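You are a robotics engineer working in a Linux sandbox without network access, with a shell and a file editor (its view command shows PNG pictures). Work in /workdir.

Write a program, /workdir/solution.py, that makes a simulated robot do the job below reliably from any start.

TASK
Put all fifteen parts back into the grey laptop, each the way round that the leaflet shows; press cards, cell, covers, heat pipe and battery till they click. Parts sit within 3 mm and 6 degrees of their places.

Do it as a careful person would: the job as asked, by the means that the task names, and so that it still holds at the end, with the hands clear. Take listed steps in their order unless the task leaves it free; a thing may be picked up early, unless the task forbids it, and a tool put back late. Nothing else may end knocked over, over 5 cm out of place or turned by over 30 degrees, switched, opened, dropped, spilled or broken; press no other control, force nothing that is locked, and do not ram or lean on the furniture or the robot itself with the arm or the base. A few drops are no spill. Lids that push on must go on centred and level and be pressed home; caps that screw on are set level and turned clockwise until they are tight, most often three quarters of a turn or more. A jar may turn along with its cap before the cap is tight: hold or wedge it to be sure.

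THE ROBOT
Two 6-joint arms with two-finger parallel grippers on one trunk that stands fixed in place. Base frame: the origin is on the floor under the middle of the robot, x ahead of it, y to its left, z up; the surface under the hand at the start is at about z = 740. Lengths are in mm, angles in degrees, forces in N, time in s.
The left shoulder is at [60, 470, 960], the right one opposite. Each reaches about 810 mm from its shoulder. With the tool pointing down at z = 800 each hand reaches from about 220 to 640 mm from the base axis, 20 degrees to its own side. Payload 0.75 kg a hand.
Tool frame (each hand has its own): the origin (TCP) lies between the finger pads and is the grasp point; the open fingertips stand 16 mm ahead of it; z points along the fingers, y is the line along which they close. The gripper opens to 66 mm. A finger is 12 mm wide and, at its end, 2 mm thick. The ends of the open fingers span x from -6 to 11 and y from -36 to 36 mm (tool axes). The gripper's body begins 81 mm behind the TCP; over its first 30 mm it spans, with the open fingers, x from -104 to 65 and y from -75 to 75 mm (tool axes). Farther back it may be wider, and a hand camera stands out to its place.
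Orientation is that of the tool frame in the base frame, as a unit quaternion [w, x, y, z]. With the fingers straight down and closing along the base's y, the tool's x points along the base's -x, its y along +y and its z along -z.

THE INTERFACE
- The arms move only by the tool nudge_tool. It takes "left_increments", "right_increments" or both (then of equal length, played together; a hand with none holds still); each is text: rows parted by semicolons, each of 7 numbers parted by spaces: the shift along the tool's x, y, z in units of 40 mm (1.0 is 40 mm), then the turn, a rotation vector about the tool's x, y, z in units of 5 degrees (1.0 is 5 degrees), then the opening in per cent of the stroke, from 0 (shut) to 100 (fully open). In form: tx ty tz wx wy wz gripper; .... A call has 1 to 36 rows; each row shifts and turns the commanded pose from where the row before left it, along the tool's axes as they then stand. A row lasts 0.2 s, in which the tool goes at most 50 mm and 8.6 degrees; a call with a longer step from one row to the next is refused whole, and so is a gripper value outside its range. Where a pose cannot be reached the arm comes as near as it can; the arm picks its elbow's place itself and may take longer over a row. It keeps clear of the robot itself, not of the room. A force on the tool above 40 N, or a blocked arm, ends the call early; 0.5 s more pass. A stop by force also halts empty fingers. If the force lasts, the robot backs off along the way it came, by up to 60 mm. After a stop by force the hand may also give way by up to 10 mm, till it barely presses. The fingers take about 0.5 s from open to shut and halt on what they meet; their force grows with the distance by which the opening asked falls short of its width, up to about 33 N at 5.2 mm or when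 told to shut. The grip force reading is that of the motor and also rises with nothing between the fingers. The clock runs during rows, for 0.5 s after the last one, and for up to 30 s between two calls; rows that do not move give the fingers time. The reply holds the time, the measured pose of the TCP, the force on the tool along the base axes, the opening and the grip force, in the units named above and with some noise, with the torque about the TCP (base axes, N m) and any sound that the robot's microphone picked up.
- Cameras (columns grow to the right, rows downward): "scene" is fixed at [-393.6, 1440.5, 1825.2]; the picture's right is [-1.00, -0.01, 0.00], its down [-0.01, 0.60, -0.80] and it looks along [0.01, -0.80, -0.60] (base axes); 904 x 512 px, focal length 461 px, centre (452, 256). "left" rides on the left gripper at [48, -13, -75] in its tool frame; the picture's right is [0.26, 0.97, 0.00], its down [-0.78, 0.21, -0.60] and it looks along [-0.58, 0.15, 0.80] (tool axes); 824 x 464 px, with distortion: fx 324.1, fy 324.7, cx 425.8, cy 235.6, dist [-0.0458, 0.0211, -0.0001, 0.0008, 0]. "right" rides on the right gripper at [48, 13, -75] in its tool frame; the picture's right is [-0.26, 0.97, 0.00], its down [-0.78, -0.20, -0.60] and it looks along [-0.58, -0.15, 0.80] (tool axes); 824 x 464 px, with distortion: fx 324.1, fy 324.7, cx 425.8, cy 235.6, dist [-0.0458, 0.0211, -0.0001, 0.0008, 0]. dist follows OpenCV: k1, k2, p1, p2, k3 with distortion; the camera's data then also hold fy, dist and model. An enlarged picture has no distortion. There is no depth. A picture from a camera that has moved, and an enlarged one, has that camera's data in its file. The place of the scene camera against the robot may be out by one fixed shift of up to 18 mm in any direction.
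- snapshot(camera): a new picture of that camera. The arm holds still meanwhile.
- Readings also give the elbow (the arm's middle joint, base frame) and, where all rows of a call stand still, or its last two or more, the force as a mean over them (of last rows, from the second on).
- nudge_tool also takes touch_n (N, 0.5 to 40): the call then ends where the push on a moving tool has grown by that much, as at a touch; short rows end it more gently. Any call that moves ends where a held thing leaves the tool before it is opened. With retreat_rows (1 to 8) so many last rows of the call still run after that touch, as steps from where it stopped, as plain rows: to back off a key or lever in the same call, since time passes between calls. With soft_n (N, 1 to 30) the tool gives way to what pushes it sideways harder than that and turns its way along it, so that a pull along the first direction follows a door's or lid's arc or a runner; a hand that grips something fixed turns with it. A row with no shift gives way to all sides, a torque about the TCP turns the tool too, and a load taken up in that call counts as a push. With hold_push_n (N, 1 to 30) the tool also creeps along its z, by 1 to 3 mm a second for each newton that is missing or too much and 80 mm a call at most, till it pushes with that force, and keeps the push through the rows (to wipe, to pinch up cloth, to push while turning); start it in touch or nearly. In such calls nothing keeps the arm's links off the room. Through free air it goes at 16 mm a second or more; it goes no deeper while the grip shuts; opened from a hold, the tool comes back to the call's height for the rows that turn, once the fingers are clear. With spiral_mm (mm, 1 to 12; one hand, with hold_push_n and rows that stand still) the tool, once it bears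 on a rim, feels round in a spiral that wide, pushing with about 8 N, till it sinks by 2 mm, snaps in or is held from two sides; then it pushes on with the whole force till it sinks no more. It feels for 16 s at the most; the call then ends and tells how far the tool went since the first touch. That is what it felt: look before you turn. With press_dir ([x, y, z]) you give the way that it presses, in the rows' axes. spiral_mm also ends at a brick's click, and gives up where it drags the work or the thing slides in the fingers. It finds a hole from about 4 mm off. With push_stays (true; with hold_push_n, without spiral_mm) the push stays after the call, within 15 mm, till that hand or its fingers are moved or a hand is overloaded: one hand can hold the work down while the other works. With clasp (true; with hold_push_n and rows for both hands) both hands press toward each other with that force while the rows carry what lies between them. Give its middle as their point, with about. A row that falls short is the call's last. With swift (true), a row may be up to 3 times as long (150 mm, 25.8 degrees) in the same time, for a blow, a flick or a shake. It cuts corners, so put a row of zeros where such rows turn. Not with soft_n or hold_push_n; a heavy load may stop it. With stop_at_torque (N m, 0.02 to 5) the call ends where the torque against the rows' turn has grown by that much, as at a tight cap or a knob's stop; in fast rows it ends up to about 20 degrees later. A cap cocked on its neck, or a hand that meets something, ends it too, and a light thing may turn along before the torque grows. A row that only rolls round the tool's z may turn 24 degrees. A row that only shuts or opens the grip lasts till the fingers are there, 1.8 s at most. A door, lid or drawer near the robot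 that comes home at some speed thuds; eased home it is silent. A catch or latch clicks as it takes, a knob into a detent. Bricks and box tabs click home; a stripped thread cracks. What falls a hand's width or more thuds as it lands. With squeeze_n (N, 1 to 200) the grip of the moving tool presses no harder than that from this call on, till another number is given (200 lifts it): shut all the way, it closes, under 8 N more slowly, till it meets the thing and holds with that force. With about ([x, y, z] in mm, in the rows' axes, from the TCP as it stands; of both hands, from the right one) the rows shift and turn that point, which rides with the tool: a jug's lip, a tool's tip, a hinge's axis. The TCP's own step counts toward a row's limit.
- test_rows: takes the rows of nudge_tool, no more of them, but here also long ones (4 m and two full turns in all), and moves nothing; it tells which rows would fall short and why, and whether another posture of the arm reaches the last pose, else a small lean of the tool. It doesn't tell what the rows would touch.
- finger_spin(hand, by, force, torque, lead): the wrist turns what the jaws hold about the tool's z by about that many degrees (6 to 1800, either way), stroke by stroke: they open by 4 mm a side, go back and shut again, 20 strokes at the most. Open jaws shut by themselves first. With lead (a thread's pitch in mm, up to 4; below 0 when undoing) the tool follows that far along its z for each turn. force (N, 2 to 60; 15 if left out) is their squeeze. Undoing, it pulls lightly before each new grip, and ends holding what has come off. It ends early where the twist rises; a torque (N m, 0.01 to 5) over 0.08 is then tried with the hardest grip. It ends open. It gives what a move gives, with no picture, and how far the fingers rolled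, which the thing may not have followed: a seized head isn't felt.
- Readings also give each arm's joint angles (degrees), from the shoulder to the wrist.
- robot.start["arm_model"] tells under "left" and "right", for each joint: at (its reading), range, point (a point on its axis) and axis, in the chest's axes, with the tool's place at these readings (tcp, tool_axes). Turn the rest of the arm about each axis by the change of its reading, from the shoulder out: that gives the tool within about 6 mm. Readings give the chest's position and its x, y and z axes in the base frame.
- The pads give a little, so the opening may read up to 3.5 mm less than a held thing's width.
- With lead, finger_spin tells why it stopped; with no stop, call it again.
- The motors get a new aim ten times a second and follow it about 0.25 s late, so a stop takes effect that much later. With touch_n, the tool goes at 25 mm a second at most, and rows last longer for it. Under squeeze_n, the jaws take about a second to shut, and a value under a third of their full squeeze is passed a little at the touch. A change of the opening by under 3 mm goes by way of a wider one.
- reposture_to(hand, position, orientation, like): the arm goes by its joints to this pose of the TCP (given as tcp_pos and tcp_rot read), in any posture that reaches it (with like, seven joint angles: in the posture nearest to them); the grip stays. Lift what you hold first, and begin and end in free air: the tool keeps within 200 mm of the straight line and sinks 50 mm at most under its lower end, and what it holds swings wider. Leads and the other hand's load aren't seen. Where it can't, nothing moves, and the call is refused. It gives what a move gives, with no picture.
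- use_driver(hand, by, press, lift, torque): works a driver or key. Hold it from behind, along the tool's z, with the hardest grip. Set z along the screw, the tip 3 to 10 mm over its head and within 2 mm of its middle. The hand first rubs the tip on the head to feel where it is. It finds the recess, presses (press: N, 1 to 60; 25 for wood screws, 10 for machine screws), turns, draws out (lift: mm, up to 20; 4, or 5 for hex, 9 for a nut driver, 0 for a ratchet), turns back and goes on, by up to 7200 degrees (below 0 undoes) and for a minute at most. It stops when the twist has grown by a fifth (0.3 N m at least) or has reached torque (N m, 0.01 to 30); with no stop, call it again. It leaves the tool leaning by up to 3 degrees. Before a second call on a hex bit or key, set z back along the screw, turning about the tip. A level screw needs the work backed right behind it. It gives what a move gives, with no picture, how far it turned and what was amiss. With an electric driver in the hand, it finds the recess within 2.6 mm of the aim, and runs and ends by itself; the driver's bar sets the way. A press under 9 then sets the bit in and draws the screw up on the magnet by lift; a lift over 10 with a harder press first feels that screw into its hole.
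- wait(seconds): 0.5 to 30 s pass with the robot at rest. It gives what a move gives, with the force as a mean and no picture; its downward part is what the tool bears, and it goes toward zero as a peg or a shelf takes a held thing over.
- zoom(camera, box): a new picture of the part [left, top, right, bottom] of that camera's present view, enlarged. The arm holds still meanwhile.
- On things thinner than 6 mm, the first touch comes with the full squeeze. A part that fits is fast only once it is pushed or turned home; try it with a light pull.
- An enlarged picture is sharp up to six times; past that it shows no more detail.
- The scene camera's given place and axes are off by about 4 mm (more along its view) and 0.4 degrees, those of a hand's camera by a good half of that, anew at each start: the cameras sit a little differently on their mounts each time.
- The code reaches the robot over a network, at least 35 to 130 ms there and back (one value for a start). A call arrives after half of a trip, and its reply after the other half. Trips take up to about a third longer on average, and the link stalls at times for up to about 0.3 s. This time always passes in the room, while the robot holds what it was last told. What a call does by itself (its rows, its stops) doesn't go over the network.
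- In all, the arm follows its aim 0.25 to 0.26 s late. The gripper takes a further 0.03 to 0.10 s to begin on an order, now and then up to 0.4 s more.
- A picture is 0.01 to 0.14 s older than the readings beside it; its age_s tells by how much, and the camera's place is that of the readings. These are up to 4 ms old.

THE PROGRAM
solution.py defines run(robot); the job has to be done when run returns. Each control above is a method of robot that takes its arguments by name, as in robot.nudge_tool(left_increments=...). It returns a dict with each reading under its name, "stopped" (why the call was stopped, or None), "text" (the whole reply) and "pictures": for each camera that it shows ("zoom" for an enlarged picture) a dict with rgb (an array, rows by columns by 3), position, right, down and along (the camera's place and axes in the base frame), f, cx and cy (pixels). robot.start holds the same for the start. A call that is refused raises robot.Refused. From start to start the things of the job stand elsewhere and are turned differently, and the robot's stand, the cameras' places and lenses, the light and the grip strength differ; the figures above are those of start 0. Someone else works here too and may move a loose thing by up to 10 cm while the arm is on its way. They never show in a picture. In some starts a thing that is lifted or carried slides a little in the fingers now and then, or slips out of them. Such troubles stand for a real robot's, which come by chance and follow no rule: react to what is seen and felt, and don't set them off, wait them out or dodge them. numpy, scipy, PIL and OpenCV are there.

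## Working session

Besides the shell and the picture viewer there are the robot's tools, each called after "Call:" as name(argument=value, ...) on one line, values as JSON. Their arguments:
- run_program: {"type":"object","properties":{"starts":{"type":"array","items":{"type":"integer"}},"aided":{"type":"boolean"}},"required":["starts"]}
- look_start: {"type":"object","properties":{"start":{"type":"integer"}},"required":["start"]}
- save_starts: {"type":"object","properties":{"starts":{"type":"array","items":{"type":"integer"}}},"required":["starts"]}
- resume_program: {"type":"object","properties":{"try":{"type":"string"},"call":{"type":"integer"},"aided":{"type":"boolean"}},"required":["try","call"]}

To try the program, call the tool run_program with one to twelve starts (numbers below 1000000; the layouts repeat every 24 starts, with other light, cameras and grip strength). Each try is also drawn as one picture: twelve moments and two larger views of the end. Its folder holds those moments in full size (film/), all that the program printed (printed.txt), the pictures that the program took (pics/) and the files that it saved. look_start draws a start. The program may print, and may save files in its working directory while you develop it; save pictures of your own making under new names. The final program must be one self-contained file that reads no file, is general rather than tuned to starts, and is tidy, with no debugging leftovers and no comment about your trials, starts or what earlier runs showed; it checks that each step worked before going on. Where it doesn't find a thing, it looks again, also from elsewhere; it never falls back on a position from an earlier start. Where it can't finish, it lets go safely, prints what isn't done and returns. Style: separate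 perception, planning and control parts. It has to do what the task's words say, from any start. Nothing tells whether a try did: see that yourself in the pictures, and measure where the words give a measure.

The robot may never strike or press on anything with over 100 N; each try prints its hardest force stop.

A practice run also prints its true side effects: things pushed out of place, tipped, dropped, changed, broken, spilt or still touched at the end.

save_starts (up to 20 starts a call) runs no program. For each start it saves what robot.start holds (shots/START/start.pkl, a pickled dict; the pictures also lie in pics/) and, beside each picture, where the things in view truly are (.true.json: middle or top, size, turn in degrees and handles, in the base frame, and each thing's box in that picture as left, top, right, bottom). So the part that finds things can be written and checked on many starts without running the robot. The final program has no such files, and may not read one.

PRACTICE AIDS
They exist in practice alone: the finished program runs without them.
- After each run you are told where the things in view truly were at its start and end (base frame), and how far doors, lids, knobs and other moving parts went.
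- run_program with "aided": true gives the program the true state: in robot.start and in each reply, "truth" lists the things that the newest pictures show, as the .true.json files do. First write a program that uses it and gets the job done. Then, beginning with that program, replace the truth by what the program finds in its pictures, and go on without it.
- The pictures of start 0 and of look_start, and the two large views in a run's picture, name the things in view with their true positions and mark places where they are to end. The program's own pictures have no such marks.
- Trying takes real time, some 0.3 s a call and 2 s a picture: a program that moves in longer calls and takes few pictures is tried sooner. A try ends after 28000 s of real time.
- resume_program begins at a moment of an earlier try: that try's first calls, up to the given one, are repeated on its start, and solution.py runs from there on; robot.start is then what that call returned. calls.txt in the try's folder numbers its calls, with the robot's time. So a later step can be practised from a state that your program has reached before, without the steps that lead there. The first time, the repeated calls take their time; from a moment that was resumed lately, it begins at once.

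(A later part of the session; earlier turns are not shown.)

View /tmp/a.png

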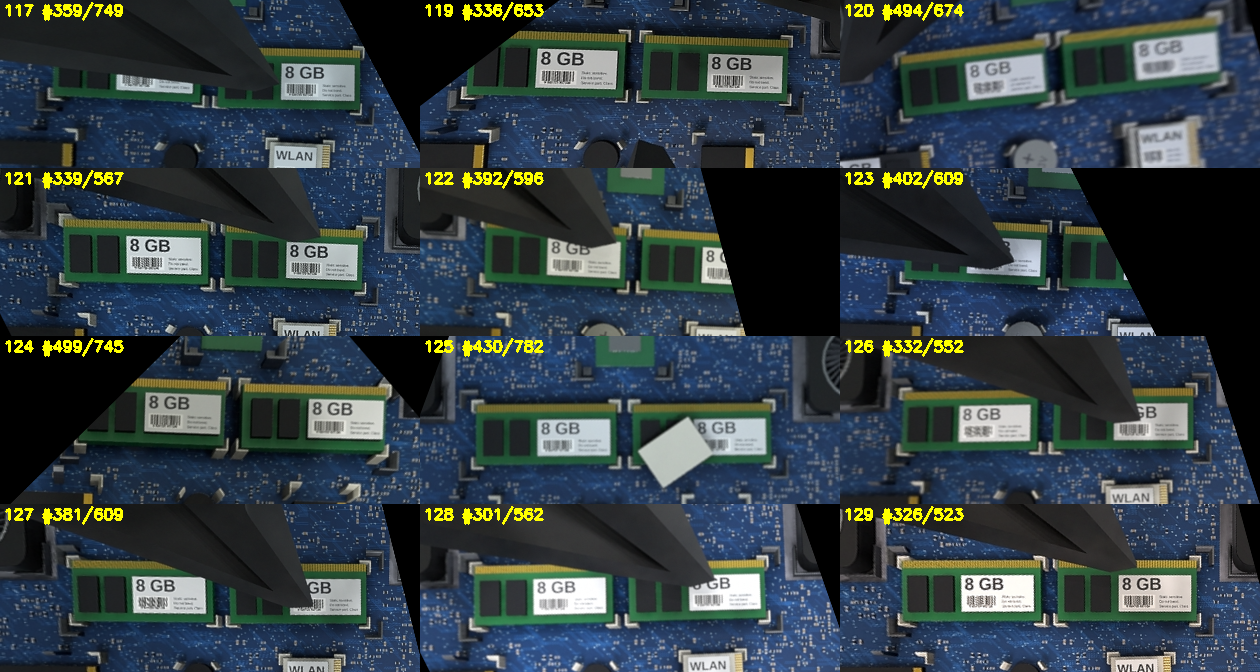

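```bash
cd /workdir && cat src/00_head.py src/10_models.py src/20_kin.py src/35_calib.py
```

```text
"""Refit the fifteen parts of an opened laptop with a two-armed robot.

Layout: geometry, models, perception, planning, control, the job.
Lengths are in mm and angles in degrees. A pose is a 4x4 matrix; a_b maps frame b into frame a.
"""
import contextlib
import functools
import itertools
import math
from dataclasses import dataclass, replace

import cv2
import numpy as np
import scipy.fft
from scipy.optimize import least_squares
from scipy.spatial.transform import Rotation
from scipy.stats import qmc


class Trouble(Exception):
    """A step did not work out."""


# ---------------------------------------------------------------- geometry

def pose(position=(0, 0, 0), rotation=None):
    matrix = np.eye(4)
    matrix[:3, 3] = position
    if rotation is not None:
        matrix[:3, :3] = rotation
    return matrix


def shift(x=0.0, y=0.0, z=0.0):
    return pose((x, y, z))


def turn(x=0.0, y=0.0, z=0.0):
    """The pose that turns by the rotation vector (x, y, z)."""
    return pose(rotation=Rotation.from_rotvec([x, y, z], degrees=True).as_matrix())


def inv(a):
    return pose(-a[:3, :3].T @ a[:3, 3], a[:3, :3].T)


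def apply(a, points):
    return np.asarray(points, float) @ a[:3, :3].T + a[:3, 3]


def apply_each(poses, points):
    """The points as moved by one pose, or by each of many."""
    return points @ poses[..., :3, :3].swapaxes(-1, -2) + poses[..., None, :3, 3]


def rotvec(a):
    return Rotation.from_matrix(a[:3, :3]).as_rotvec(degrees=True)


def yaw_of(a):
    return np.degrees(np.arctan2(a[1, 0] - a[0, 1], a[0, 0] + a[1, 1]))


def tilt_of(a):
    return np.degrees(np.arccos(np.clip(a[2, 2], -1, 1)))


def levelled(a):
    return shift(*a[:3, 3]) @ turn(z=yaw_of(a))


def wrap(angle, period=360.0):
    return (angle + period / 2) % period - period / 2


def norm(vector):
    return float(np.linalg.norm(vector))


# ---------------------------------------------------------------- models

BLACK, GREY, PALE, WHITE = (44, 44, 46), (120, 122, 125), (178, 178, 174), (215, 215, 218)
GOLD, ORANGE, RED, COPPER = (180, 155, 75), (205, 135, 48), (168, 58, 54), (182, 116, 74)
GREEN, DARK_GREEN, BLUE, NAVY = (56, 106, 71), (48, 77, 58), (35, 72, 124), (48, 78, 130)


@dataclass
class Prism:
    """An upright piece of one colour with a convex, anticlockwise outline."""
    outline: np.ndarray
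    low: float
    high: float
    colour: tuple
    border: str = 'edge'    # or 'line' for a thin pale line round it, or None if it is not to be traced

    def corners(self):
        return np.vstack([np.c_[self.outline, np.full(len(self.outline), z)] for z in (self.high, self.low)])

    def moved(self, by):
        outline = apply(levelled(by), np.c_[self.outline, np.zeros(len(self.outline))])[:, :2]
        return Prism(outline, self.low + by[2, 3], self.high + by[2, 3], self.colour, self.border)


def block(x0, x1, y0, y1, low, high, colour, border='edge'):
    (x0, x1), (y0, y1) = sorted((x0, x1)), sorted((y0, y1))
    return Prism(np.array([[x0, y0], [x1, y0], [x1, y1], [x0, y1]], float), low, high, colour, border)


def disc(x, y, radius, low, high, colour, border='edge'):
    angles = np.linspace(0, 2 * np.pi, int(8 + 2 * radius), endpoint=False)
    return Prism(np.c_[x + radius * np.cos(angles), y + radius * np.sin(angles)], low, high, colour, border)


def strip(line, width, low, high, colour):
    """The prisms of a band that follows a line of points."""
    line = np.array(line, float)
    steps = np.diff(line, axis=0)
    normals = steps[:, ::-1] * [-1, 1] / np.linalg.norm(steps, axis=1, keepdims=True)
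    before, after = np.vstack([normals[:1], normals]), np.vstack([normals, normals[-1:]])
    out = width / 2 * (before + after) / (1 + (before * after).sum(1, keepdims=True))
    return [Prism(np.array([line[k] - out[k], line[k + 1] - out[k + 1], line[k + 1] + out[k + 1], line[k] + out[k]]),
                  low, high, colour) for k in range(len(steps))]


@dataclass
class Hold:
    """Two opposite sides by which a part can be gripped."""
    width: float
    span: float             # how far from their middle
    height: float           # of the fingertips over the part's foot
    heading: float = 0.0    # the direction in which the sides run
    middle: tuple = (0.0, 0.0)
    cost: float = 0.0
    rolls: bool = False     # whether it is a bar that rolls into line between the jaws


@dataclass(eq=False)
class Model:
    """A thing's shape in its own frame: x to the right and y away as it lies in the laptop, z up from its foot."""
    name: str
    size: tuple
    prisms: list
    holds: tuple = ()
    period: float = 360.0    # the turn after which it looks the same; 0 if it is round
    repeat: tuple = ()       # the step by which a pattern on it repeats
    back: tuple = ()         # the colour of its back, if it is not that of its first prism
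    blank: float = 0.09      # the markings that its back stays under and its front passes
    upright: object = None   # if this is a part that lies face down, the same part face up

    @property
    def radius(self):
        return math.hypot(*self.size[:2]) / 2

    @property
    def kind(self):
        return self.upright or self

    def faces(self):
        """The models of this part face up and, if it is a flat one with a blank back, face down."""
        if self.upright or any(hold.rolls for hold in self.holds):
            return self.upright.faces if self.upright else [self]
        base, period = self.prisms[0], self.period and (90 if self.size[0] == self.size[1] else 180)
        back = replace(base.moved(shift(z=self.size[2] - base.high)), colour=self.back or base.colour)
        upturned = replace(self, name=f'upturned {self.name}', prisms=[back], period=period, repeat=(), upright=self)
        return [self, upturned]


TOUCHPAD = Model('touchpad', (96, 54, 4), [
    block(-48, 48, -27, 27, 0, 2.4, DARK_GREEN), block(-28.6, 28.6, -21.5, 21.5, 2.4, 2.41, DARK_GREEN, 'line'),
    block(-11.2, 11.2, 14.8, 20, 2.4, 3.8, WHITE), block(-9.05, 9.05, 20, 27, 2.4, 3.7, ORANGE),
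    block(-38.8, -30.45, -4.15, 4.15, 2.4, 3.2, BLACK)], [Hold(54, 28, -0.8)], back=(160, 160, 166))
SPEAKER = Model('speaker', (24, 62, 10), [
    block(-11.8, 11.8, -31, 31, 0, 9.6, BLACK), block(-8.05, 8.05, -17.2, 17.2, 9.6, 10.6, GREY),
    *[disc(0, y, 4.25, 9.6, 10.7, (70, 108, 185)) for y in (-25.3, 25.3)]],
    [Hold(24, 12, 4, 90), Hold(62, 0, 4, cost=4)], 180)
FAN = Model('fan', (54, 54, 9), [
    Prism(np.array([[-20, -27], [20, -27], [25, -25], [27, -20], [27, 27], [-27, 27], [-27, -20], [-25, -25]], float),
          0, 8.8, BLACK),
    block(-25.15, 25.15, 21.5, 26.6, 8.8, 9, ORANGE), disc(0, -2.05, 19.45, 9, 9.1, BLACK, 'line'),
    disc(0, -2.05, 9, 9.1, 9.2, (185, 198, 208))], [Hold(54, 0, 4), Hold(54, 0, 4, 90)])
MEMORY = Model('memory module', (70, 30, 4), [
    block(-35, 35, -15, 15, 0, 2.4, GREEN), block(-34.3, 34.3, 11.2, 15, 2.4, 2.5, GOLD),
    block(-31.2, -21.15, -11, 7.1, 2.4, 3.6, BLACK), block(-18.1, -8.05, -11, 7.1, 2.4, 3.6, BLACK),
    block(-4, 32.25, -11.05, 7, 3.8, 3.9, WHITE)], [Hold(30, 20, -1)])
PORT_BOARD = Model('port board', (44, 30, 8), [
    block(-22, 22, -15, 15, 0, 2.4, RED), block(-16.65, -7.65, -4.5, 4.5, 2.4, 3.4, BLACK),
    *[block(6.5, 21.4, s * 1.05, s * 13.95, 2.4, 8.1, (150, 150, 148)) for s in (-1, 1)]],
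    [Hold(30, 6, -1), Hold(44, 0, -1, 90)])
WIRELESS = Model('wireless card', (30, 22, 4), [
    block(-15, 15, -11, 11, 0, 2.4, (190, 186, 172)), block(-12.25, 8.3, -9.3, 9.3, 2.4, 4.2, WHITE),
    block(11.15, 15, -10.1, 10.1, 2.4, 2.5, (182, 170, 125))], [Hold(22, 0, -1), Hold(30, 0, -1, 90)])
CELL = Model('clock cell', (20, 20, 3.2), [disc(0, 0, 10, 0, 3.2, (140, 141, 142))], [Hold(20, 0, -1)], 0, blank=0.027)
DRIVE = Model('drive card', (80, 22, 4), [
    block(-40, 40, -11, 11, 0, 2.4, BLACK), block(-37.05, 15.2, -9.6, 9.6, 3.9, 4, WHITE),
    block(36.5, 40, -10.3, 10.3, 2.4, 2.5, GOLD)], [Hold(22, 10, -1, middle=(-4, 0))])
SHIELD = Model('shield', (160, 40, 8), [
    block(-80, 80, -20, 20, 0, 8, PALE),
    *[disc(6.4 * k, y, 0.9, 8, 8.01, BLACK) for k in range(-11, 12) for y in (-10, 0, 10)]],
    [Hold(40, 50, 3)], 180, (6.4, 0), blank=0.18)
SPREADER = Model('heat spreader', (66, 22, 5), [
    block(-33, 33, -11, 11, 0, 5, (10, 35, 80)),
    *[block(-33, 33, y - 1, y + 1, 5, 5.01, BLUE) for y in (-10, -5, 0, 5, 10)]], [Hold(22, 10, 0)], 180, (0, 5))
PIPE_LINE = [(30.2, 0), (40.2, 3), (66.7, 24), (77.7, 27.6), (146, 27.6)]
HEAT_PIPE = Model('heat pipe', (293, 52, 10), [
    block(-22, 22, -18, 18, 0, 3, COPPER),
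    *strip([(-x, y) for x, y in PIPE_LINE[::-1]] + PIPE_LINE, 9.7, 4.6, 8.2, COPPER)],
    [Hold(36, 6, -0.8), Hold(10, 24, 3.2, cost=1, rolls=True)])
BATTERY = Model('battery', (196, 56, 9), [
    block(-98.4, 98.4, -28, 28, 0, 8.8, BLACK), block(-15.15, 15.15, 18.7, 27.8, 8.8, 9.3, RED),
    block(35.55, 89.65, -21.7, 9.25, 8.8, 8.9, (195, 197, 198))], [Hold(56, 0, 3)])

FLOOR, PAD = -2.3, 1.95
LAPTOP = Model('laptop', (340, 241, 20), [
    block(-165, 165, -112, 112, FLOOR, FLOOR, (190, 190, 200), None),
    block(-167.1, 167.1, -32.7, 34.5, FLOOR, 0, NAVY), block(-86.6, 86.6, 30, 109.3, FLOOR, 0, NAVY),
    block(-48, 48, -97, -43, FLOOR, FLOOR + 0.1, (62, 62, 64)), block(-15, 15, -39.7, -33.7, FLOOR, 3.6, RED),
    block(-15, 15, 64, 90, 0, 0.5, (55, 135, 85)), block(-8.1, 8.1, 71.3, 82.6, 0.5, 1.1, (160, 162, 168)),
    block(-143, -66.6, -21.65, -9.7, 0, PAD, BLACK), block(-71.1, -66.75, -21.4, -9.9, PAD, PAD + 0.1, GOLD),
    block(33.3, 59.4, -21.65, -9.7, 0, PAD, BLACK), block(54.8, 59.1, -21.4, -9.9, PAD, PAD + 0.1, GOLD),
    disc(-14.1, -15.6, 8.15, 0, PAD, BLACK), block(122, 162, -19.6, 0.5, 0, PAD, BLACK),
    *[prism for s in (-1, 1) for prism in (
        disc(s * 121, 64.85, 18.9, FLOOR, FLOOR + 0.1, BLACK),
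        block(s * 129, s * 145, -92, -52, FLOOR, FLOOR + 0.1, BLACK),
        block(s * 62.4, s * 96.9, -92.2, -45.9, FLOOR, 2.4, GREY),
        block(s * 6.35, s * 72.3, 18.65, 38.7, 0, PAD, BLACK),
        block(s * 9.1, s * 69.5, 38.7, 42.7, PAD, PAD + 0.1, GOLD))]],
    [Hold(4, 20, -0.5, middle=(x, -116.5)) for x in (-95, 95)])

LAPTOP_RIM = [block(-170, 170, s * 114.5, s * 119, FLOOR, 11, GREY) for s in (-1, 1)] + [
    block(s * 165, s * 170, -120, 120, FLOOR, 11, GREY) for s in (-1, 1)]
# The white boards on which the parts are laid out, to the left and to the right of the laptop.
BOARDS = [Model('board', (width, 320, 5), [block(-width / 2, width / 2, -160, 160, 0, 5, PALE)], period=180)
          for width in (236, 216)]
# The room to leave for the pen cup and the calendar that stand behind the laptop.
NEIGHBOURS = [block(-440, -315, 300, 420, 0, 150, GREY),
              Prism(np.array([[323, 322], [461, 285], [492, 400], [354, 437]]), 0, 160, GREY)]


@dataclass(eq=False)
class Bay:
    """A part's place in the laptop."""
    model: Model
    seat: np.ndarray        # the pose of the part there, in the laptop's frame
    guides: list            # the posts that stand round it
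    clicks: bool = True     # whether a catch takes the part


def corner_guides(x, y, half_x, half_y, length, top):
    return [block(x + a * (half_x - length), x + a * (half_x + 3), y + b * (half_y - length), y + b * (half_y + 3),
                  FLOOR, top, GREY) for a in (-1, 1) for b in (-1, 1)]


def cornered_bay(model, x, y, z, length, top, clicks=True):
    return Bay(model, shift(x, y, z), corner_guides(x, y, model.size[0] / 2, model.size[1] / 2, length, top), clicks)


BAYS = [    # in the leaflet's order
    cornered_bay(SPEAKER, -137, -72.4, FLOOR, 6, 1.6, False), cornered_bay(SPEAKER, 137, -72.4, FLOOR, 6, 1.6, False),
    cornered_bay(TOUCHPAD, 0, -70, FLOOR, 6, 1.6, False),
    cornered_bay(FAN, -121, 66.7, FLOOR, 13.5, 1.6, False), cornered_bay(FAN, 121, 66.7, FLOOR, 13.5, 1.6, False),
    cornered_bay(MEMORY, -39.3, 28.7, PAD, 4, 4.3), cornered_bay(MEMORY, 39.3, 28.7, PAD, 4, 4.3),
    cornered_bay(PORT_BOARD, 142, -9.6, PAD, 3.5, 4.3),
    cornered_bay(WIRELESS, 46.35, -15.7, PAD, 3.5, 4.3),
    Bay(CELL, shift(-14.1, -15.6, PAD), corner_guides(-14.1, -15.6, 8.5, 6, 1, 4.3)),
    cornered_bay(DRIVE, -104.7, -15.7, PAD, 3.5, 4.3),
    cornered_bay(SHIELD, 0, 28.7, 0, 6, 4),
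    Bay(SPREADER, shift(-108.7, -15.7, 6.7), corner_guides(-108.7, -15.7, 25, 12, 2, 9)),
    Bay(HEAT_PIPE, shift(0, 77, PAD), corner_guides(0, 77, 22, 18, 6, 4.5)),
    cornered_bay(BATTERY, 0, -70, 2.6, 9, 6.3)]

STROKE = 66.0
# One finger as two convex pieces, in the tool's frame with the gripper shut.
FINGER_BLADE = np.array([[9.1, 0, 15.1], [9.1, 1.55, 15.3], [-0.9, 0, 15.1], [-0.9, 1.4, 15.3], [20.9, 4.9, -40.7],
                         [20.6, 23, -38.7], [-29.8, 7.4, -75], [-29, 24, -75], [20, 24, -75], [20, 8, -75]])
FINGER_ROOT = np.array([[x, y, z] for y in (6, 22.5) for x, z in
                        ((21, -41), (26.6, -45), (32.6, -51), (35, -59), (32.6, -67), (27.6, -77), (8, -77))])


def finger_pieces(gap, pieces=(FINGER_BLADE, FINGER_ROOT)):
    return [(piece + [0, gap / 2, 0]) * [1, side, 1] for piece in pieces for side in (-1, 1)]

# ---------------------------------------------------------------- kinematics

UPPER_ARM, UPPER_ARM_BEND, FOREARM, HAND = 305.94, 11.31, 300.0, 199.8
SHOULDER = {'left': np.array([60.0, 470.0, 960.0]), 'right': np.array([60.0, -470.0, 960.0])}
SENSE = {'left': -1.0, 'right': 1.0}
LOWEST_JOINTS = np.array([-120.0, -80.0, 24.0, -140.0, 14.0, -174.0])
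HIGHEST_JOINTS = np.array([120.0, 67.0, 170.0, 140.0, 120.0, 174.0])


def about_y(angle):
    c, s = math.cos(math.radians(angle)), math.sin(math.radians(angle))
    return np.array([[c, 0, s], [0, 1, 0], [-s, 0, c]])


def about_z(angle):
    c, s = math.cos(math.radians(angle)), math.sin(math.radians(angle))
    return np.array([[c, -s, 0], [s, c, 0], [0, 0, 1]])


def forward(side, q):
    """The tool's pose at the joint angles q."""
    sense = SENSE[side]
    waist = about_z(sense * q[0])
    upper, fore = waist @ about_y(q[1] + UPPER_ARM_BEND), waist @ about_y(q[1] + q[2])
    tool = fore @ about_z(sense * q[3]) @ about_y(q[4]) @ about_z(sense * q[5])
    return pose(SHOULDER[side] + UPPER_ARM * upper[:, 2] + FOREARM * fore[:, 2] + HAND * tool[:, 2], tool)


def inverse(side, tool):
    """The joint angles (elbow up, wrist bent down) for one or many poses of the tool; stretched out beyond reach."""
    sense = SENSE[side]
    x, y, z = (tool[..., :3, 3] - HAND * tool[..., :3, 2] - SHOULDER[side]).T
    cosine = (x * x + y * y + z * z - UPPER_ARM ** 2 - FOREARM ** 2) / (2 * UPPER_ARM * FOREARM)
    bend = np.arccos(np.clip(cosine, -1, 1))
    waist = np.arctan2(y, x)
    upper = np.arctan2(np.hypot(x, y), z) - np.arctan2(FOREARM * np.sin(bend), UPPER_ARM + FOREARM * np.cos(bend))
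    along_x, along_y, up = tool.T[:3, :3].swapaxes(0, 1)
    out, aside = np.cos(waist) * along_x + np.sin(waist) * along_y, np.cos(waist) * along_y - np.sin(waist) * along_x
    below = np.cos(upper + bend) * out - np.sin(upper + bend) * up
    ahead = np.sin(upper + bend) * out + np.cos(upper + bend) * up
    angles = np.degrees([sense * waist, upper, bend, sense * np.arctan2(aside[2], below[2]),
                         np.arccos(ahead[2].clip(-1, 1)), sense * np.arctan2(ahead[1], -ahead[0])])
    return angles.T + [0, -UPPER_ARM_BEND, UPPER_ARM_BEND, 0, 0, 0]


def facing(heading, pitch):
    """A downward tool with its camera toward heading, leaning so that the camera rises with pitch."""
    return pose(rotation=about_z(heading) @ np.diag([1.0, -1.0, -1.0]) @ about_y(pitch))

# ---------------------------------------------------------------- perception: calibration

def finger_edges(lens, mount, gap, size):
    """The outline of both fingers near their tips, which stands dark against whatever lies behind."""
    points, normals = [], []
    for blade in finger_pieces(gap, [FINGER_BLADE]):
        pixels = project(lens, inv(mount), blade)
        hull = cv2.convexHull(pixels.astype(np.float32), returnPoints=False)[:, 0]
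        for a, b in zip(hull, np.roll(hull, -1)):
            along = pixels[b] - pixels[a]
            line = np.linspace(blade[a], blade[b], int(norm(blade[b] - blade[a]) * 2) + 2)[1:-1]
            points += [point for point in line if point[2] > -15]
            normals += [np.array([along[1], -along[0]]) / norm(along)] * (len(points) - len(normals))
    points, normals = np.array(points), np.array(normals)
    pixels = project(lens, inv(mount), points)
    inside = ((pixels > 8) & (pixels < np.array(size) - 8)).all(1)
    count = inside.sum()
    return Edges(points[inside], pixels[inside], normals[inside], -np.ones((count, 3)), np.zeros((count, 3)),
                 np.zeros(count, bool), np.ones(count))


def calibrate_mount(arm, views):
    """Find where the camera truly sits, from the fingers in pictures that share one framing."""
    image, lens, gap = np.mean([view.image for view in views], axis=0), views[0].lens, views[0].gap
    size, logs = image.shape[1::-1], np.log(image.mean(2) + 10)
    edges = finger_edges(lens, arm.mount, gap, size)
    crossings = np.array([-8, -3, 3, 8])[:, None] * edges.normals[:, None]

    def contrast(mount):
        sides = sample(logs, project(lens, inv(mount), edges.points)[:, None] + crossings, beyond=np.nan)
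        return np.nansum(np.minimum(sides[:, 2:] - sides[:, :2], 0.5))

    mount = arm.mount
    for across, along in ((np.linspace(-11, 11, 23), np.linspace(-16, 16, 17)),
                          (np.linspace(-1, 1, 9), np.linspace(-3, 3, 13))):
        mount = max((mount @ shift(*by) for by in itertools.product(across, across, along)), key=contrast)
    guess = mount
    for reach in (3, 1.5, 1):
        camera_tool, support = align(image, lens, inv(mount), finger_edges(lens, mount, gap, size), reach, inv(guess),
                                     np.array([5, 5, 5, 0.1, 0.1, 0.1]), len(SCATTERED))
        mount = inv(camera_tool)
    if support < 0.7:
        raise Trouble(f'the {arm.side} camera does not show the fingers')
    arm.mount = mount


def calibrate_joints(arms, sightings, world_laptop):
    """Fit the arms' joint offsets and the laptop's pose to (view, camera_laptop) pairs.

    Returns the pose and, for each pair, by how many mm it disagrees.
    """
    marks = np.array([[x, y, 0] for x in (-120, 120) for y in (-80, 80)])
    spread = np.r_[np.tile([1.0, 1.0, 1.0, 3.0, 3.0, 3.0], len(arms)), 50, 50, 3, 10]

    def unpack(values):
        return dict(zip(arms, values[:-4].reshape(-1, 6))), world_laptop @ shift(*values[-4:-1]) @ turn(z=values[-1])

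    def misses(values):
        offsets, laptop = unpack(values)
        return np.array([apply(forward(view.arm.side, view.joints + offsets[view.arm]) @ view.arm.mount @ seen, marks)
                         - apply(laptop, marks) for view, seen in sightings])

    best = least_squares(lambda values: np.r_[misses(values).ravel() / 1.2, values / spread],
                         np.zeros(len(spread)), loss='soft_l1').x
    offsets, laptop = unpack(best)
    for arm in arms:
        arm.offsets = offsets[arm]
    return laptop, np.linalg.norm(misses(best), axis=2).mean(1)
```

```bash
cd /workdir && cat src/40_scene.py src/60_control.py
```

```text
# ---------------------------------------------------------------- perception: the scene

TABLE, BOARD, LAPTOP_LEVEL, PEDESTAL = 740.0, 745.0, 751.3, 752.0
SIDEWAYS, BEFORE, BEHIND = 590, 255, 330    # how far from the laptop's middle a part of it may lie
TRUSTED = 0.55            # the share of its edges from which a thing counts as seen
UNMISTAKABLE = 0.78       # the merit from which a part is believed to lie face down or on another
LEANING = 5.0             # the tilt from which a part counts as leaning on something
LEAFLET_HALF, LEAFLET_RISE, LEAFLET_LEAN = 213.0, 257.0, 153.0


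@dataclass(eq=False)
class Part:
    model: Model
    pose: np.ndarray
    inspected: bool = False    # whether it was tried in its bay as it lies now


def backing(model, sighting):
    """How well the edges in a picture bear out a sighting; not at all if too little of the part is in view."""
    return sighting.support * (sighting.length > 0.45 * min(sum(model.size[:2]), 150) and tilt_of(sighting.pose) < 50)


def trusted(model, sighting):
    if backing(model, sighting) < TRUSTED:
        raise Trouble(f'the {model.name} is not where it should be')
    return sighting.pose


def merit(view, model, sighting):
    """How well a sighting matches the model in shape and colour: a true one comes to 0.5 or more."""
    return backing(model, sighting) - colour_error(view, model.prisms, sighting.pose)


def twin_turns(model):
    """The turns after which a part's outline looks the same though the part does not."""
    return np.arange(0, model.period or 1, 360 if model is HEAT_PIPE else 90 if model.size[0] == model.size[1] else 180)


def fit_part(view, model, guess, spread, reach):
    """Like fit; a pattern on the part can hold a fit some steps off, so the next steps are tried as well."""
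    best = fit(view, model.prisms, guess, spread, reach)
    for way in (-1, 1) if model.repeat and best.support > 0.5 else ():
        step = shift(*np.multiply(way, model.repeat))
        while backing(model, other := fit(view, model.prisms, best.pose @ step, spread, 1.5)) > best.support + 0.015:
            best = other
    return best


def search(view, model, plane, extent, count):
    """The things on a plane that look most like a part, as (merit, sighting)."""
    turns, reach = twin_turns(model), float(np.clip(model.radius / 5, 4, 18))
    spread, found = (7, 7, 4, 3, 3, 5) if model.period else (3, 3, 3, 1, 1, 1), []
    for guess in candidates(view, model, plane, extent, model.period / len(turns) / 2, count):
        sightings = [fit_part(view, model, guess @ turn(z=angle), spread, reach) for angle in turns]
        sightings += [fit_part(view, model, rough.pose, (4, 4, 4, 5, 5, 2), 5)
                      for rough in sightings if model.period and 0.45 < rough.support < 0.85]
        found.append(max(((merit(view, model, s), s) for s in sightings), key=lambda pair: pair[0]))
    return found


def sight(view, model, guess, doubt):
    """Measure a part that lies within about doubt (mm) of the guess and is seldom tilted from it."""
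    def near(start, within):
        swing = min(5.0, 1 + np.degrees(within / model.radius))
        steady = fit_part(view, model, start, (within, within, min(within, 3), 0.7, 0.7, swing), 2.5 * within)
        if not model.period or steady.support > 0.93:
            return steady
        tilted = fit_part(view, model, steady.pose, (2, 2, 3, 5, 5, swing), 5)
        return tilted if backing(model, tilted) > backing(model, steady) + 0.06 else steady

    best = near(guess, doubt)
    if backing(model, best) < 0.8 and doubt > 2:
        others = [near(start, 2.5) for start in candidates(view, model, guess, (4 * doubt, 4 * doubt), 15, 2)]
        best = max([best] + others, key=lambda sighting: backing(model, sighting) + 0.05 * (sighting is best))
    return best


def sight_held(view, model, held):
    """Measure a part in the hand, where it can only have slid and swung between the pads."""
    closing, best = np.abs(held[1, :3]), Sighting(view.tool @ held)
    for slide, swing in ((1.5, 2.0), (6.0, 10.0)):
        spread = (np.r_[slide - (slide - 0.7) * closing, 1.2 + swing * closing] if model.period
                  else (slide, 0.5, 1, 1, 1, 1))
        seen = fit_part(view, model, view.tool @ held, spread, 3 * slide)
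        if backing(model, seen) > backing(model, best) + 0.1:
            best = seen
        if backing(model, best) > 0.8:
            break
    return best


def right_face(view, model, lying):
    """Whether a picture allows that a part lies with this face up: its front is marked and its back is blank."""
    excess = markings(view, model.prisms[0], lying) - model.blank
    return len(model.faces) == 1 or not (excess > 0 if model.upright else excess < 0)


def identify(view, model, guess):
    """The model and pose of a part near the guess, whichever way round and up it lies."""
    for face in model.faces:
        sightings = [sight(view, face, guess @ turn(z=angle), 5) for angle in twin_turns(face)]
        value, best = max(((merit(view, face, s), s) for s in sightings), key=lambda pair: pair[0])
        if value > (0.7 if face.upright and face.period else 0.5) and right_face(view, face, best.pose):
            return face, best.pose
    raise Trouble(f'the {model.name} is no longer where it was')


def overlap(a, b):
    """Whether the middle of either part lies within the other."""
    return any((np.abs(apply(inv(one.pose), other.pose[:3, 3])[:2]) < np.array(one.model.size[:2]) / 2).all()
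               for one, other in ((a, b), (b, a)))


def find_laptop(view, around, prisms=LAPTOP.prisms, extent=(200, 200), swing=25, covers=()):
    model = Model('laptop', LAPTOP.size, prisms)
    guesses = candidates(view, model, around, extent, swing, 3) or [around]
    return max((fit(view, prisms, guess, (20, 20, 20, 5, 5, 5), 10, covers) for guess in guesses),
               key=lambda sighting: sighting.support)


def find_leaflet(views, world_laptop):
    """The pose of the middle of the leaflet's lower edge: a pale sheet that leans back behind the laptop."""
    across, up = np.linspace(-LEAFLET_HALF, LEAFLET_HALF, 20), np.linspace(20, 120, 8)
    slope = np.array([0, LEAFLET_LEAN, LEAFLET_RISE]) / math.hypot(LEAFLET_LEAN, LEAFLET_RISE)
    inside = [[x, 0, 0] + 8 * slope for x in across]
    outside = [[x, -12, 0] for x in across]
    for way, height in itertools.product((-1, 1), up):
        inside.append([way * (LEAFLET_HALF - 8), 0, 0] + height * slope)
        outside.append([way * (LEAFLET_HALF + 12), 0, 0] + height * slope)
    feet = np.array([[x, y, TABLE - LAPTOP_LEVEL] for x in range(-160, 161, 5) for y in range(150, 281, 5)])
    scores = np.zeros(len(feet))
    for view in views:
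        least, most = view.image.min(2), view.image.max(2)
        pale = np.where(view.hidden, np.nan, least / (most + 5) * np.minimum(least / 110, 1)).astype(np.float32)
        a, b = (sample(pale, view.pixels(world_laptop, feet[:, None] + points), beyond=(np.nan,))
                for points in (inside, outside))
        scores += np.nansum(a - b, axis=1)
    return world_laptop @ shift(*feet[cv2.blur(scores.reshape(65, -1), (3, 3)).argmax()])


def find_boards(views, world_laptop):
    """The boards beside the laptop, as far as the pictures show them."""
    for model, aside in zip(BOARDS, (-340, 340)):
        around = world_laptop @ shift(aside, -30, TABLE - LAPTOP_LEVEL)
        sightings = [fit(view, model.prisms, guess, (8, 8, 2, 0.5, 0.5, 3), 12)
                     for view in views for guess in candidates(view, model, around, (90, 90), 25, 1)]
        best = max(sightings + [Sighting(around)], key=lambda sighting: sighting.support * sighting.length ** 0.25)
        if best.support > 0.7:
            yield Part(model, shift(*best.pose[:2, 3], TABLE) @ turn(z=yaw_of(best.pose)))


class Scene:
    """What is known of the laptop, the parts in it and the parts that are still loose."""

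    def __init__(self, laptop):
        self.laptop = laptop
        self.first_place = self.level
        self.leaflet = self.level @ shift(0, 175, TABLE - LAPTOP_LEVEL)
        self.loose, self.seated = [], {}    # seated: for each filled bay, the part's pose in the laptop's frame
        self.doubted = []                   # finds that could not be picked up
        self.stands = []                    # the thin parts as they lay at first, each on a little stand
        self.boards = []

    def surroundings(self):
        """The corners of the blocks to keep clear of behind the laptop: its neighbours, and the leaflet in steps."""
        steps = [block(-LEAFLET_HALF - 6, LEAFLET_HALF + 6, share * LEAFLET_LEAN - 6, 200,
                       0, (share + 0.03) * LEAFLET_RISE, WHITE) for share in np.arange(0, 1, 0.03)]
        return ([apply(self.first_place, prism.corners()) for prism in NEIGHBOURS]
                + [apply(self.leaflet, step.corners()) for step in steps])

    @property
    def level(self):
        """The laptop's pose on the level table; the measured one carries the errors of the arm that saw it."""
        return shift(*self.laptop[:2, 3], LAPTOP_LEVEL) @ turn(z=yaw_of(self.laptop))

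    def settled(self, measured, least_tilt=LEANING):
        """A part's measured pose as it counts for planning."""
        if self.in_laptop(measured[:3, 3]):
            return self.level @ inv(self.laptop) @ measured
        lying = measured if tilt_of(measured) > least_tilt else levelled(measured)
        return pose([*measured[:2, 3], np.clip(measured[2, 3] + 2, TABLE, PEDESTAL)], lying[:3, :3])

    def laptop_prisms(self):
        return LAPTOP.prisms + [prism.moved(lying) for bay, lying in self.seated.items() for prism in bay.model.prisms]

    def parts(self, kind):
        """The parts of a kind whose places are known, seated or loose."""
        seated = [Part(bay.model, self.laptop @ lying) for bay, lying in self.seated.items()]
        return [part for part in seated + self.loose if part.model.kind is kind]

    def missing(self, kind):
        return sum(bay.model is kind for bay in BAYS) - len(self.parts(kind))

    def wanted(self):
        """The kinds of part that are missing."""
        return [model for model in dict.fromkeys(bay.model for bay in BAYS) if self.missing(model) > 0]

    def in_laptop(self, position):
        return (np.abs(apply(inv(self.laptop), position)[:2]) < np.array(LAPTOP.size[:2]) / 2).all()

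    def covers(self):
        return [(part.model, part.pose) for part in self.loose if self.in_laptop(part.pose[:3, 3])]

    def track_laptop(self, view, covers):
        """Measure the laptop anew in a close picture."""
        seen = fit(view, self.laptop_prisms(), self.level, (3, 3, 2, 0.5, 0.5, 0.8), 9, covers + self.covers())
        unmoved = norm(seen.pose[:3, 3] - self.laptop[:3, 3]) < 3
        if seen.support < (0.75 * TRUSTED if unmoved else TRUSTED) or seen.length < 60:
            raise Trouble('the laptop is not where it should be')
        self.laptop = seen.pose

    def decoy(self, part):
        """Whether a find is a thing that only looks like the part: a fan's hub, a bare stand or an empty bay."""
        hubs = [fan.pose for fan in self.parts(FAN) if part.model.kind is CELL]
        bays = [self.laptop @ bay.seat for bay in BAYS if bay.model is part.model.upright]
        return (any(norm((place - part.pose)[:2, 3]) < 13 for place in hubs + bays)
                or any(overlap(part, first) for first in self.stands if part.model.upright is WIRELESS))

    def credit(self, part):
        """What a part's place adds to the merit of its sighting; what is off the table or in the leaflet is none."""
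        u, v, _ = apply(inv(self.first_place), part.pose[:3, 3])
        across, beyond, _ = apply(inv(self.leaflet), part.pose[:3, 3])
        remote = abs(u) > SIDEWAYS or not -BEFORE < v < BEHIND
        if remote or self.decoy(part) or (abs(across) < LEAFLET_HALF and beyond > 15):
            return -1.0
        return -0.07 * sum(other.model is part.model and overlap(part, other) for other in self.doubted)

    def finds(self, view, model):
        """What may be a part in a wide picture, as (merit, length of its edges, part)."""
        eye, ahead = view.camera[:3, 3], view.camera[:3, :3] @ np.linalg.inv(view.lens) @ [412, 230, 1]
        middle = eye + ahead * (BOARD - eye[2]) / ahead[2]
        plane = shift(*middle[:2], BOARD + 2) @ turn(z=np.degrees(np.arctan2(view.camera[1, 0], view.camera[0, 0])))
        reach = np.minimum(norm(middle - eye) / view.lens[0, 0] * np.array([412, 260]), 450)
        for value, seen in search(view, model, plane, reach, 2 + 2 * self.missing(model.kind)):
            shown = seen.length / (2 * sum(model.size[:2]))
            if (shown > 0.84 and right_face(view, model, seen.pose)) if model.upright else shown > 0.45:
                part = Part(model, self.settled(seen.pose, 12))
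                yield value + self.credit(part), seen.length, part

    def discover(self, views, kinds, last_resort=False):
        """Add the missing parts of these kinds that the pictures show.

        As a last resort also those that the pictures only suggest, and those that lie face down or on another part.
        """
        models = [face for kind in kinds for face in kind.faces] if last_resort else kinds
        finds = [find for view, model in itertools.product(views, models) for find in self.finds(view, model)]
        for value, _, part in sorted(finds, key=lambda find: -find[0] * find[1] ** 0.25):
            model = part.model
            least = UNMISTAKABLE if model.upright else (0.58 if model.period else 0.66) - 0.17 * last_resort
            rivals = self.parts(model.kind) + ([] if last_resort and value > UNMISTAKABLE else self.loose)
            if value > least and self.missing(model.kind) > 0 and not any(overlap(part, other) for other in rivals):
                self.loose.append(part)

# ---------------------------------------------------------------- control

PLAY = np.array([0.3, 2.7, 0.55, 0.42, 0.5, 0.6])          # how far a joint's aim must swing back before it reverses
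SCATTER = np.array([0.08, 0.1, 0.08, 0.15, 0.12, 0.2])     # by how much a joint misses a small step
STIFFNESS = np.array([43, 265, 227, 10.4, 37, 10.4])       # N m per radian
ALL_JOINTS, SHOULDER_ONLY = np.ones(6, bool), np.arange(6) == 1
WIDE_FRAME, FULL_FRAME = [190, 0, 660, 264], [0, 0, 824, 464]


class Link:
    """The way to the robot's controls. It listens for the catches: latched tells that one took and has not let go."""

    def __init__(self, robot):
        self.robot, self.latched = robot, False

    def call(self, control, **arguments):
        try:
            reply = getattr(self.robot, control)(**arguments)
        except self.robot.Refused as refusal:
            raise Trouble(f'refused: {refusal}') from refusal
        heard = str(reply.get('heard'))
        self.latched = (self.latched or 'snap' in heard) and 'pop' not in heard
        return reply


class Arm:
    """One arm with its gripper and camera. Poses and joint angles are true ones: readings plus offsets."""

    def __init__(self, link, side):
        self.link, self.side = link, side
        self.offsets = np.zeros(6)
        self.take_readings(link.robot.start)
        self.aim, self.opening = self.read.copy(), STROKE
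        self.sag = np.array([0.05, -0.9, 0.5, 0.0, 0.0, 0.0])    # aim less reading in the middle of the play
        self.way = np.zeros(6)                                   # the way each joint last moved
        self.halted = False
        self.mount = inv(forward(side, self.read)) @ camera_pose(link.robot.start['pictures'][side])

    def take_readings(self, reply):
        rotation = Rotation.from_quat(reply[self.side + '_tcp_rot'], scalar_first=True).as_matrix()
        self.read = inverse(self.side, pose(reply[self.side + '_tcp_pos'], rotation))
        self.gap = reply[self.side + '_finger_gap']

    def holds(self, width):
        return self.opening == 0 and self.gap > width / 2

    def grips(self, hold):
        """Whether the fingers have shut squarely on a hold; the pads give a little."""
        return hold.width - 3.3 < self.gap < hold.width + 1.5

    @property
    def joints(self):
        return self.read + self.offsets

    @property
    def tool(self):
        return forward(self.side, self.joints)

    def look(self, frame=FULL_FRAME):
        picture = self.link.call('zoom', camera=self.side, box=frame)['pictures']['zoom']
        return View(picture, self, self.read, self.gap)

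    def send(self, aims, rest=0):
        """Play aims for the joints as rows, and then some rows of rest."""
        steps = []
        for aim in aims:
            for q in spaced(self.side, self.aim, aim, 47.0):
                steps.append(inv(forward(self.side, self.aim)) @ forward(self.side, q))
                self.aim = q
        percent = self.opening / STROKE * 100
        rows = [' '.join(f'{value:.5f}' for value in (*step[:3, 3] / 40, *rotvec(step) / 5, percent))
                for step in steps + [np.eye(4)] * rest]
        try:
            for first in range(0, len(rows), 36):
                reply = self.link.call('nudge_tool', **{self.side + '_increments': ';'.join(rows[first:first + 36])})
                self.take_readings(reply)
                hitches = [reply['stopped']] + [text for name, text in reply.items() if 'out of reach' in name]
                if any(hitches):
                    raise Trouble('; '.join(filter(None, hitches)))
        except Trouble:
            self.aim, self.halted = self.read + self.sag, True
            raise

    def regain(self):
        """After a stop the robot's aim is not known: give it a new one outright. The hand must be in free air."""
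        if self.halted:
            self.aim = np.clip(self.read + self.sag, LOWEST_JOINTS, HIGHEST_JOINTS)
            tool = forward(self.side, self.aim)
            self.take_readings(self.link.call(
                'reposture_to', hand=self.side, position=tool[:3, 3].tolist(), like=np.insert(self.aim, 2, 0).tolist(),
                orientation=Rotation.from_matrix(tool[:3, :3]).as_quat(scalar_first=True).tolist()))
            self.halted = False

    def follow(self, path, rest=1, moving=ALL_JOINTS, free=True):
        """Go through joint angles, leading the moving joints by their friction; free: the hand touches nothing."""
        aims, last, way = [], self.joints, np.zeros(6)
        for q in path:
            way = np.where(moving & (np.abs(q - last) > 0.02), np.sign(q - last), way)
            aims.append(np.where(moving, q - self.offsets, self.read) + self.sag + way * PLAY / 2)
            last = q
        self.send(aims, rest)
        self.way = np.where(way != 0, way, self.way)
        if free:
            lag = self.aim - self.read
            self.sag = np.where(way != 0, lag - way * PLAY / 2, np.clip(self.sag, lag - PLAY / 2, lag + PLAY / 2))

    def go(self, q, step=45.0, free=True):
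        self.follow(spaced(self.side, self.joints, q, step), free=free)

    def reach(self, tool, point, step=20.0, free=True):
        self.go(nearest_posture(self.side, tool, self.joints, point), step, free)

    def creep(self, goal, point, weights, tolerance, tries=4):
        """Bring the tool to a near pose, each time by the joints that promise the least miss.

        weights turns a pose_error into the misses that count, in mm. Returns the miss that is left.
        """
        for left in range(tries, -1, -1):
            miss = weights @ pose_error(self.tool, goal, point)
            if norm(miss) < tolerance or not left:
                break
            effects, options = weights @ jacobian(self.side, self.joints, point), []
            for choice in itertools.product((False, True), repeat=6):
                used = effects * choice
                step = np.linalg.solve(used.T @ used + 0.02 * np.eye(6), used.T @ miss)
                scatter = (SCATTER + 0.1 * PLAY * (step * self.way < 0)) * np.linalg.norm(used, axis=0)
                if ((self.joints + step > LOWEST_JOINTS - 3) & (self.joints + step < HIGHEST_JOINTS + 2)).all():
                    options.append((math.hypot(norm(miss - used @ step), norm(scatter)), np.array(choice), step))
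            _, choice, step = min(options, key=lambda option: option[0])
            if not choice.any():
                break
            self.follow([self.joints + step], moving=choice)
        return norm(miss)

    def rise(self, height, free=True):
        """Go up, or down, by the shoulder alone."""
        self.follow(spaced(self.side, self.joints, raised(self.side, self.joints, height), 6.0), 1, SHOULDER_ONLY, free)

    def haul(self, goal, point):
        """Drag something heavy to a pose, adding to the aim whatever the load holds the hand back by."""
        unloaded = self.sag
        try:
            for _ in range(5):
                if norm(pose_error(self.tool, goal, point)[:2]) > 4:
                    self.reach(goal, point, 6)
        finally:
            self.sag = unloaded
        self.follow([self.joints], free=False)

    def give(self, q, force, point):
        """How far the joints must aim beyond a posture for a point of the tool to push straight down."""
        return np.degrees(-np.degrees(jacobian(self.side, q, point)[2]) * force / 1000 / STIFFNESS)

    def lean(self, force, point, rest=1):
        """Push straight down with a point of the tool that already touches something."""
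        aim = self.read + self.sag + SHOULDER_ONLY * PLAY / 2 + self.give(self.joints, force, point)
        self.send(np.linspace(self.aim, aim, 3)[1:], rest)

    def stroke(self, move, force, point):
        """Draw a point of the tool that already touches something sideways, pushing down all the while."""
        start, lead = self.tool, np.zeros(3)
        for _ in range(4):
            left = (move - pose_error(start, self.tool, point)[:3]) * [1, 1, 0]
            if norm(left) < 0.7 + norm(move) / 8:
                return
            path = [nearest_posture(self.side, shift(*lead + share * left) @ start, self.joints, point)
                    for share in np.linspace(0, 1, 2 + int(norm(left) / 5))]
            self.follow([q + self.give(q, force, point) for q in path], free=False)
            lead += left

    def set_opening(self, opening, rest=3):
        self.opening = float(np.clip(opening, 0, STROKE))
        self.send([], rest)
```

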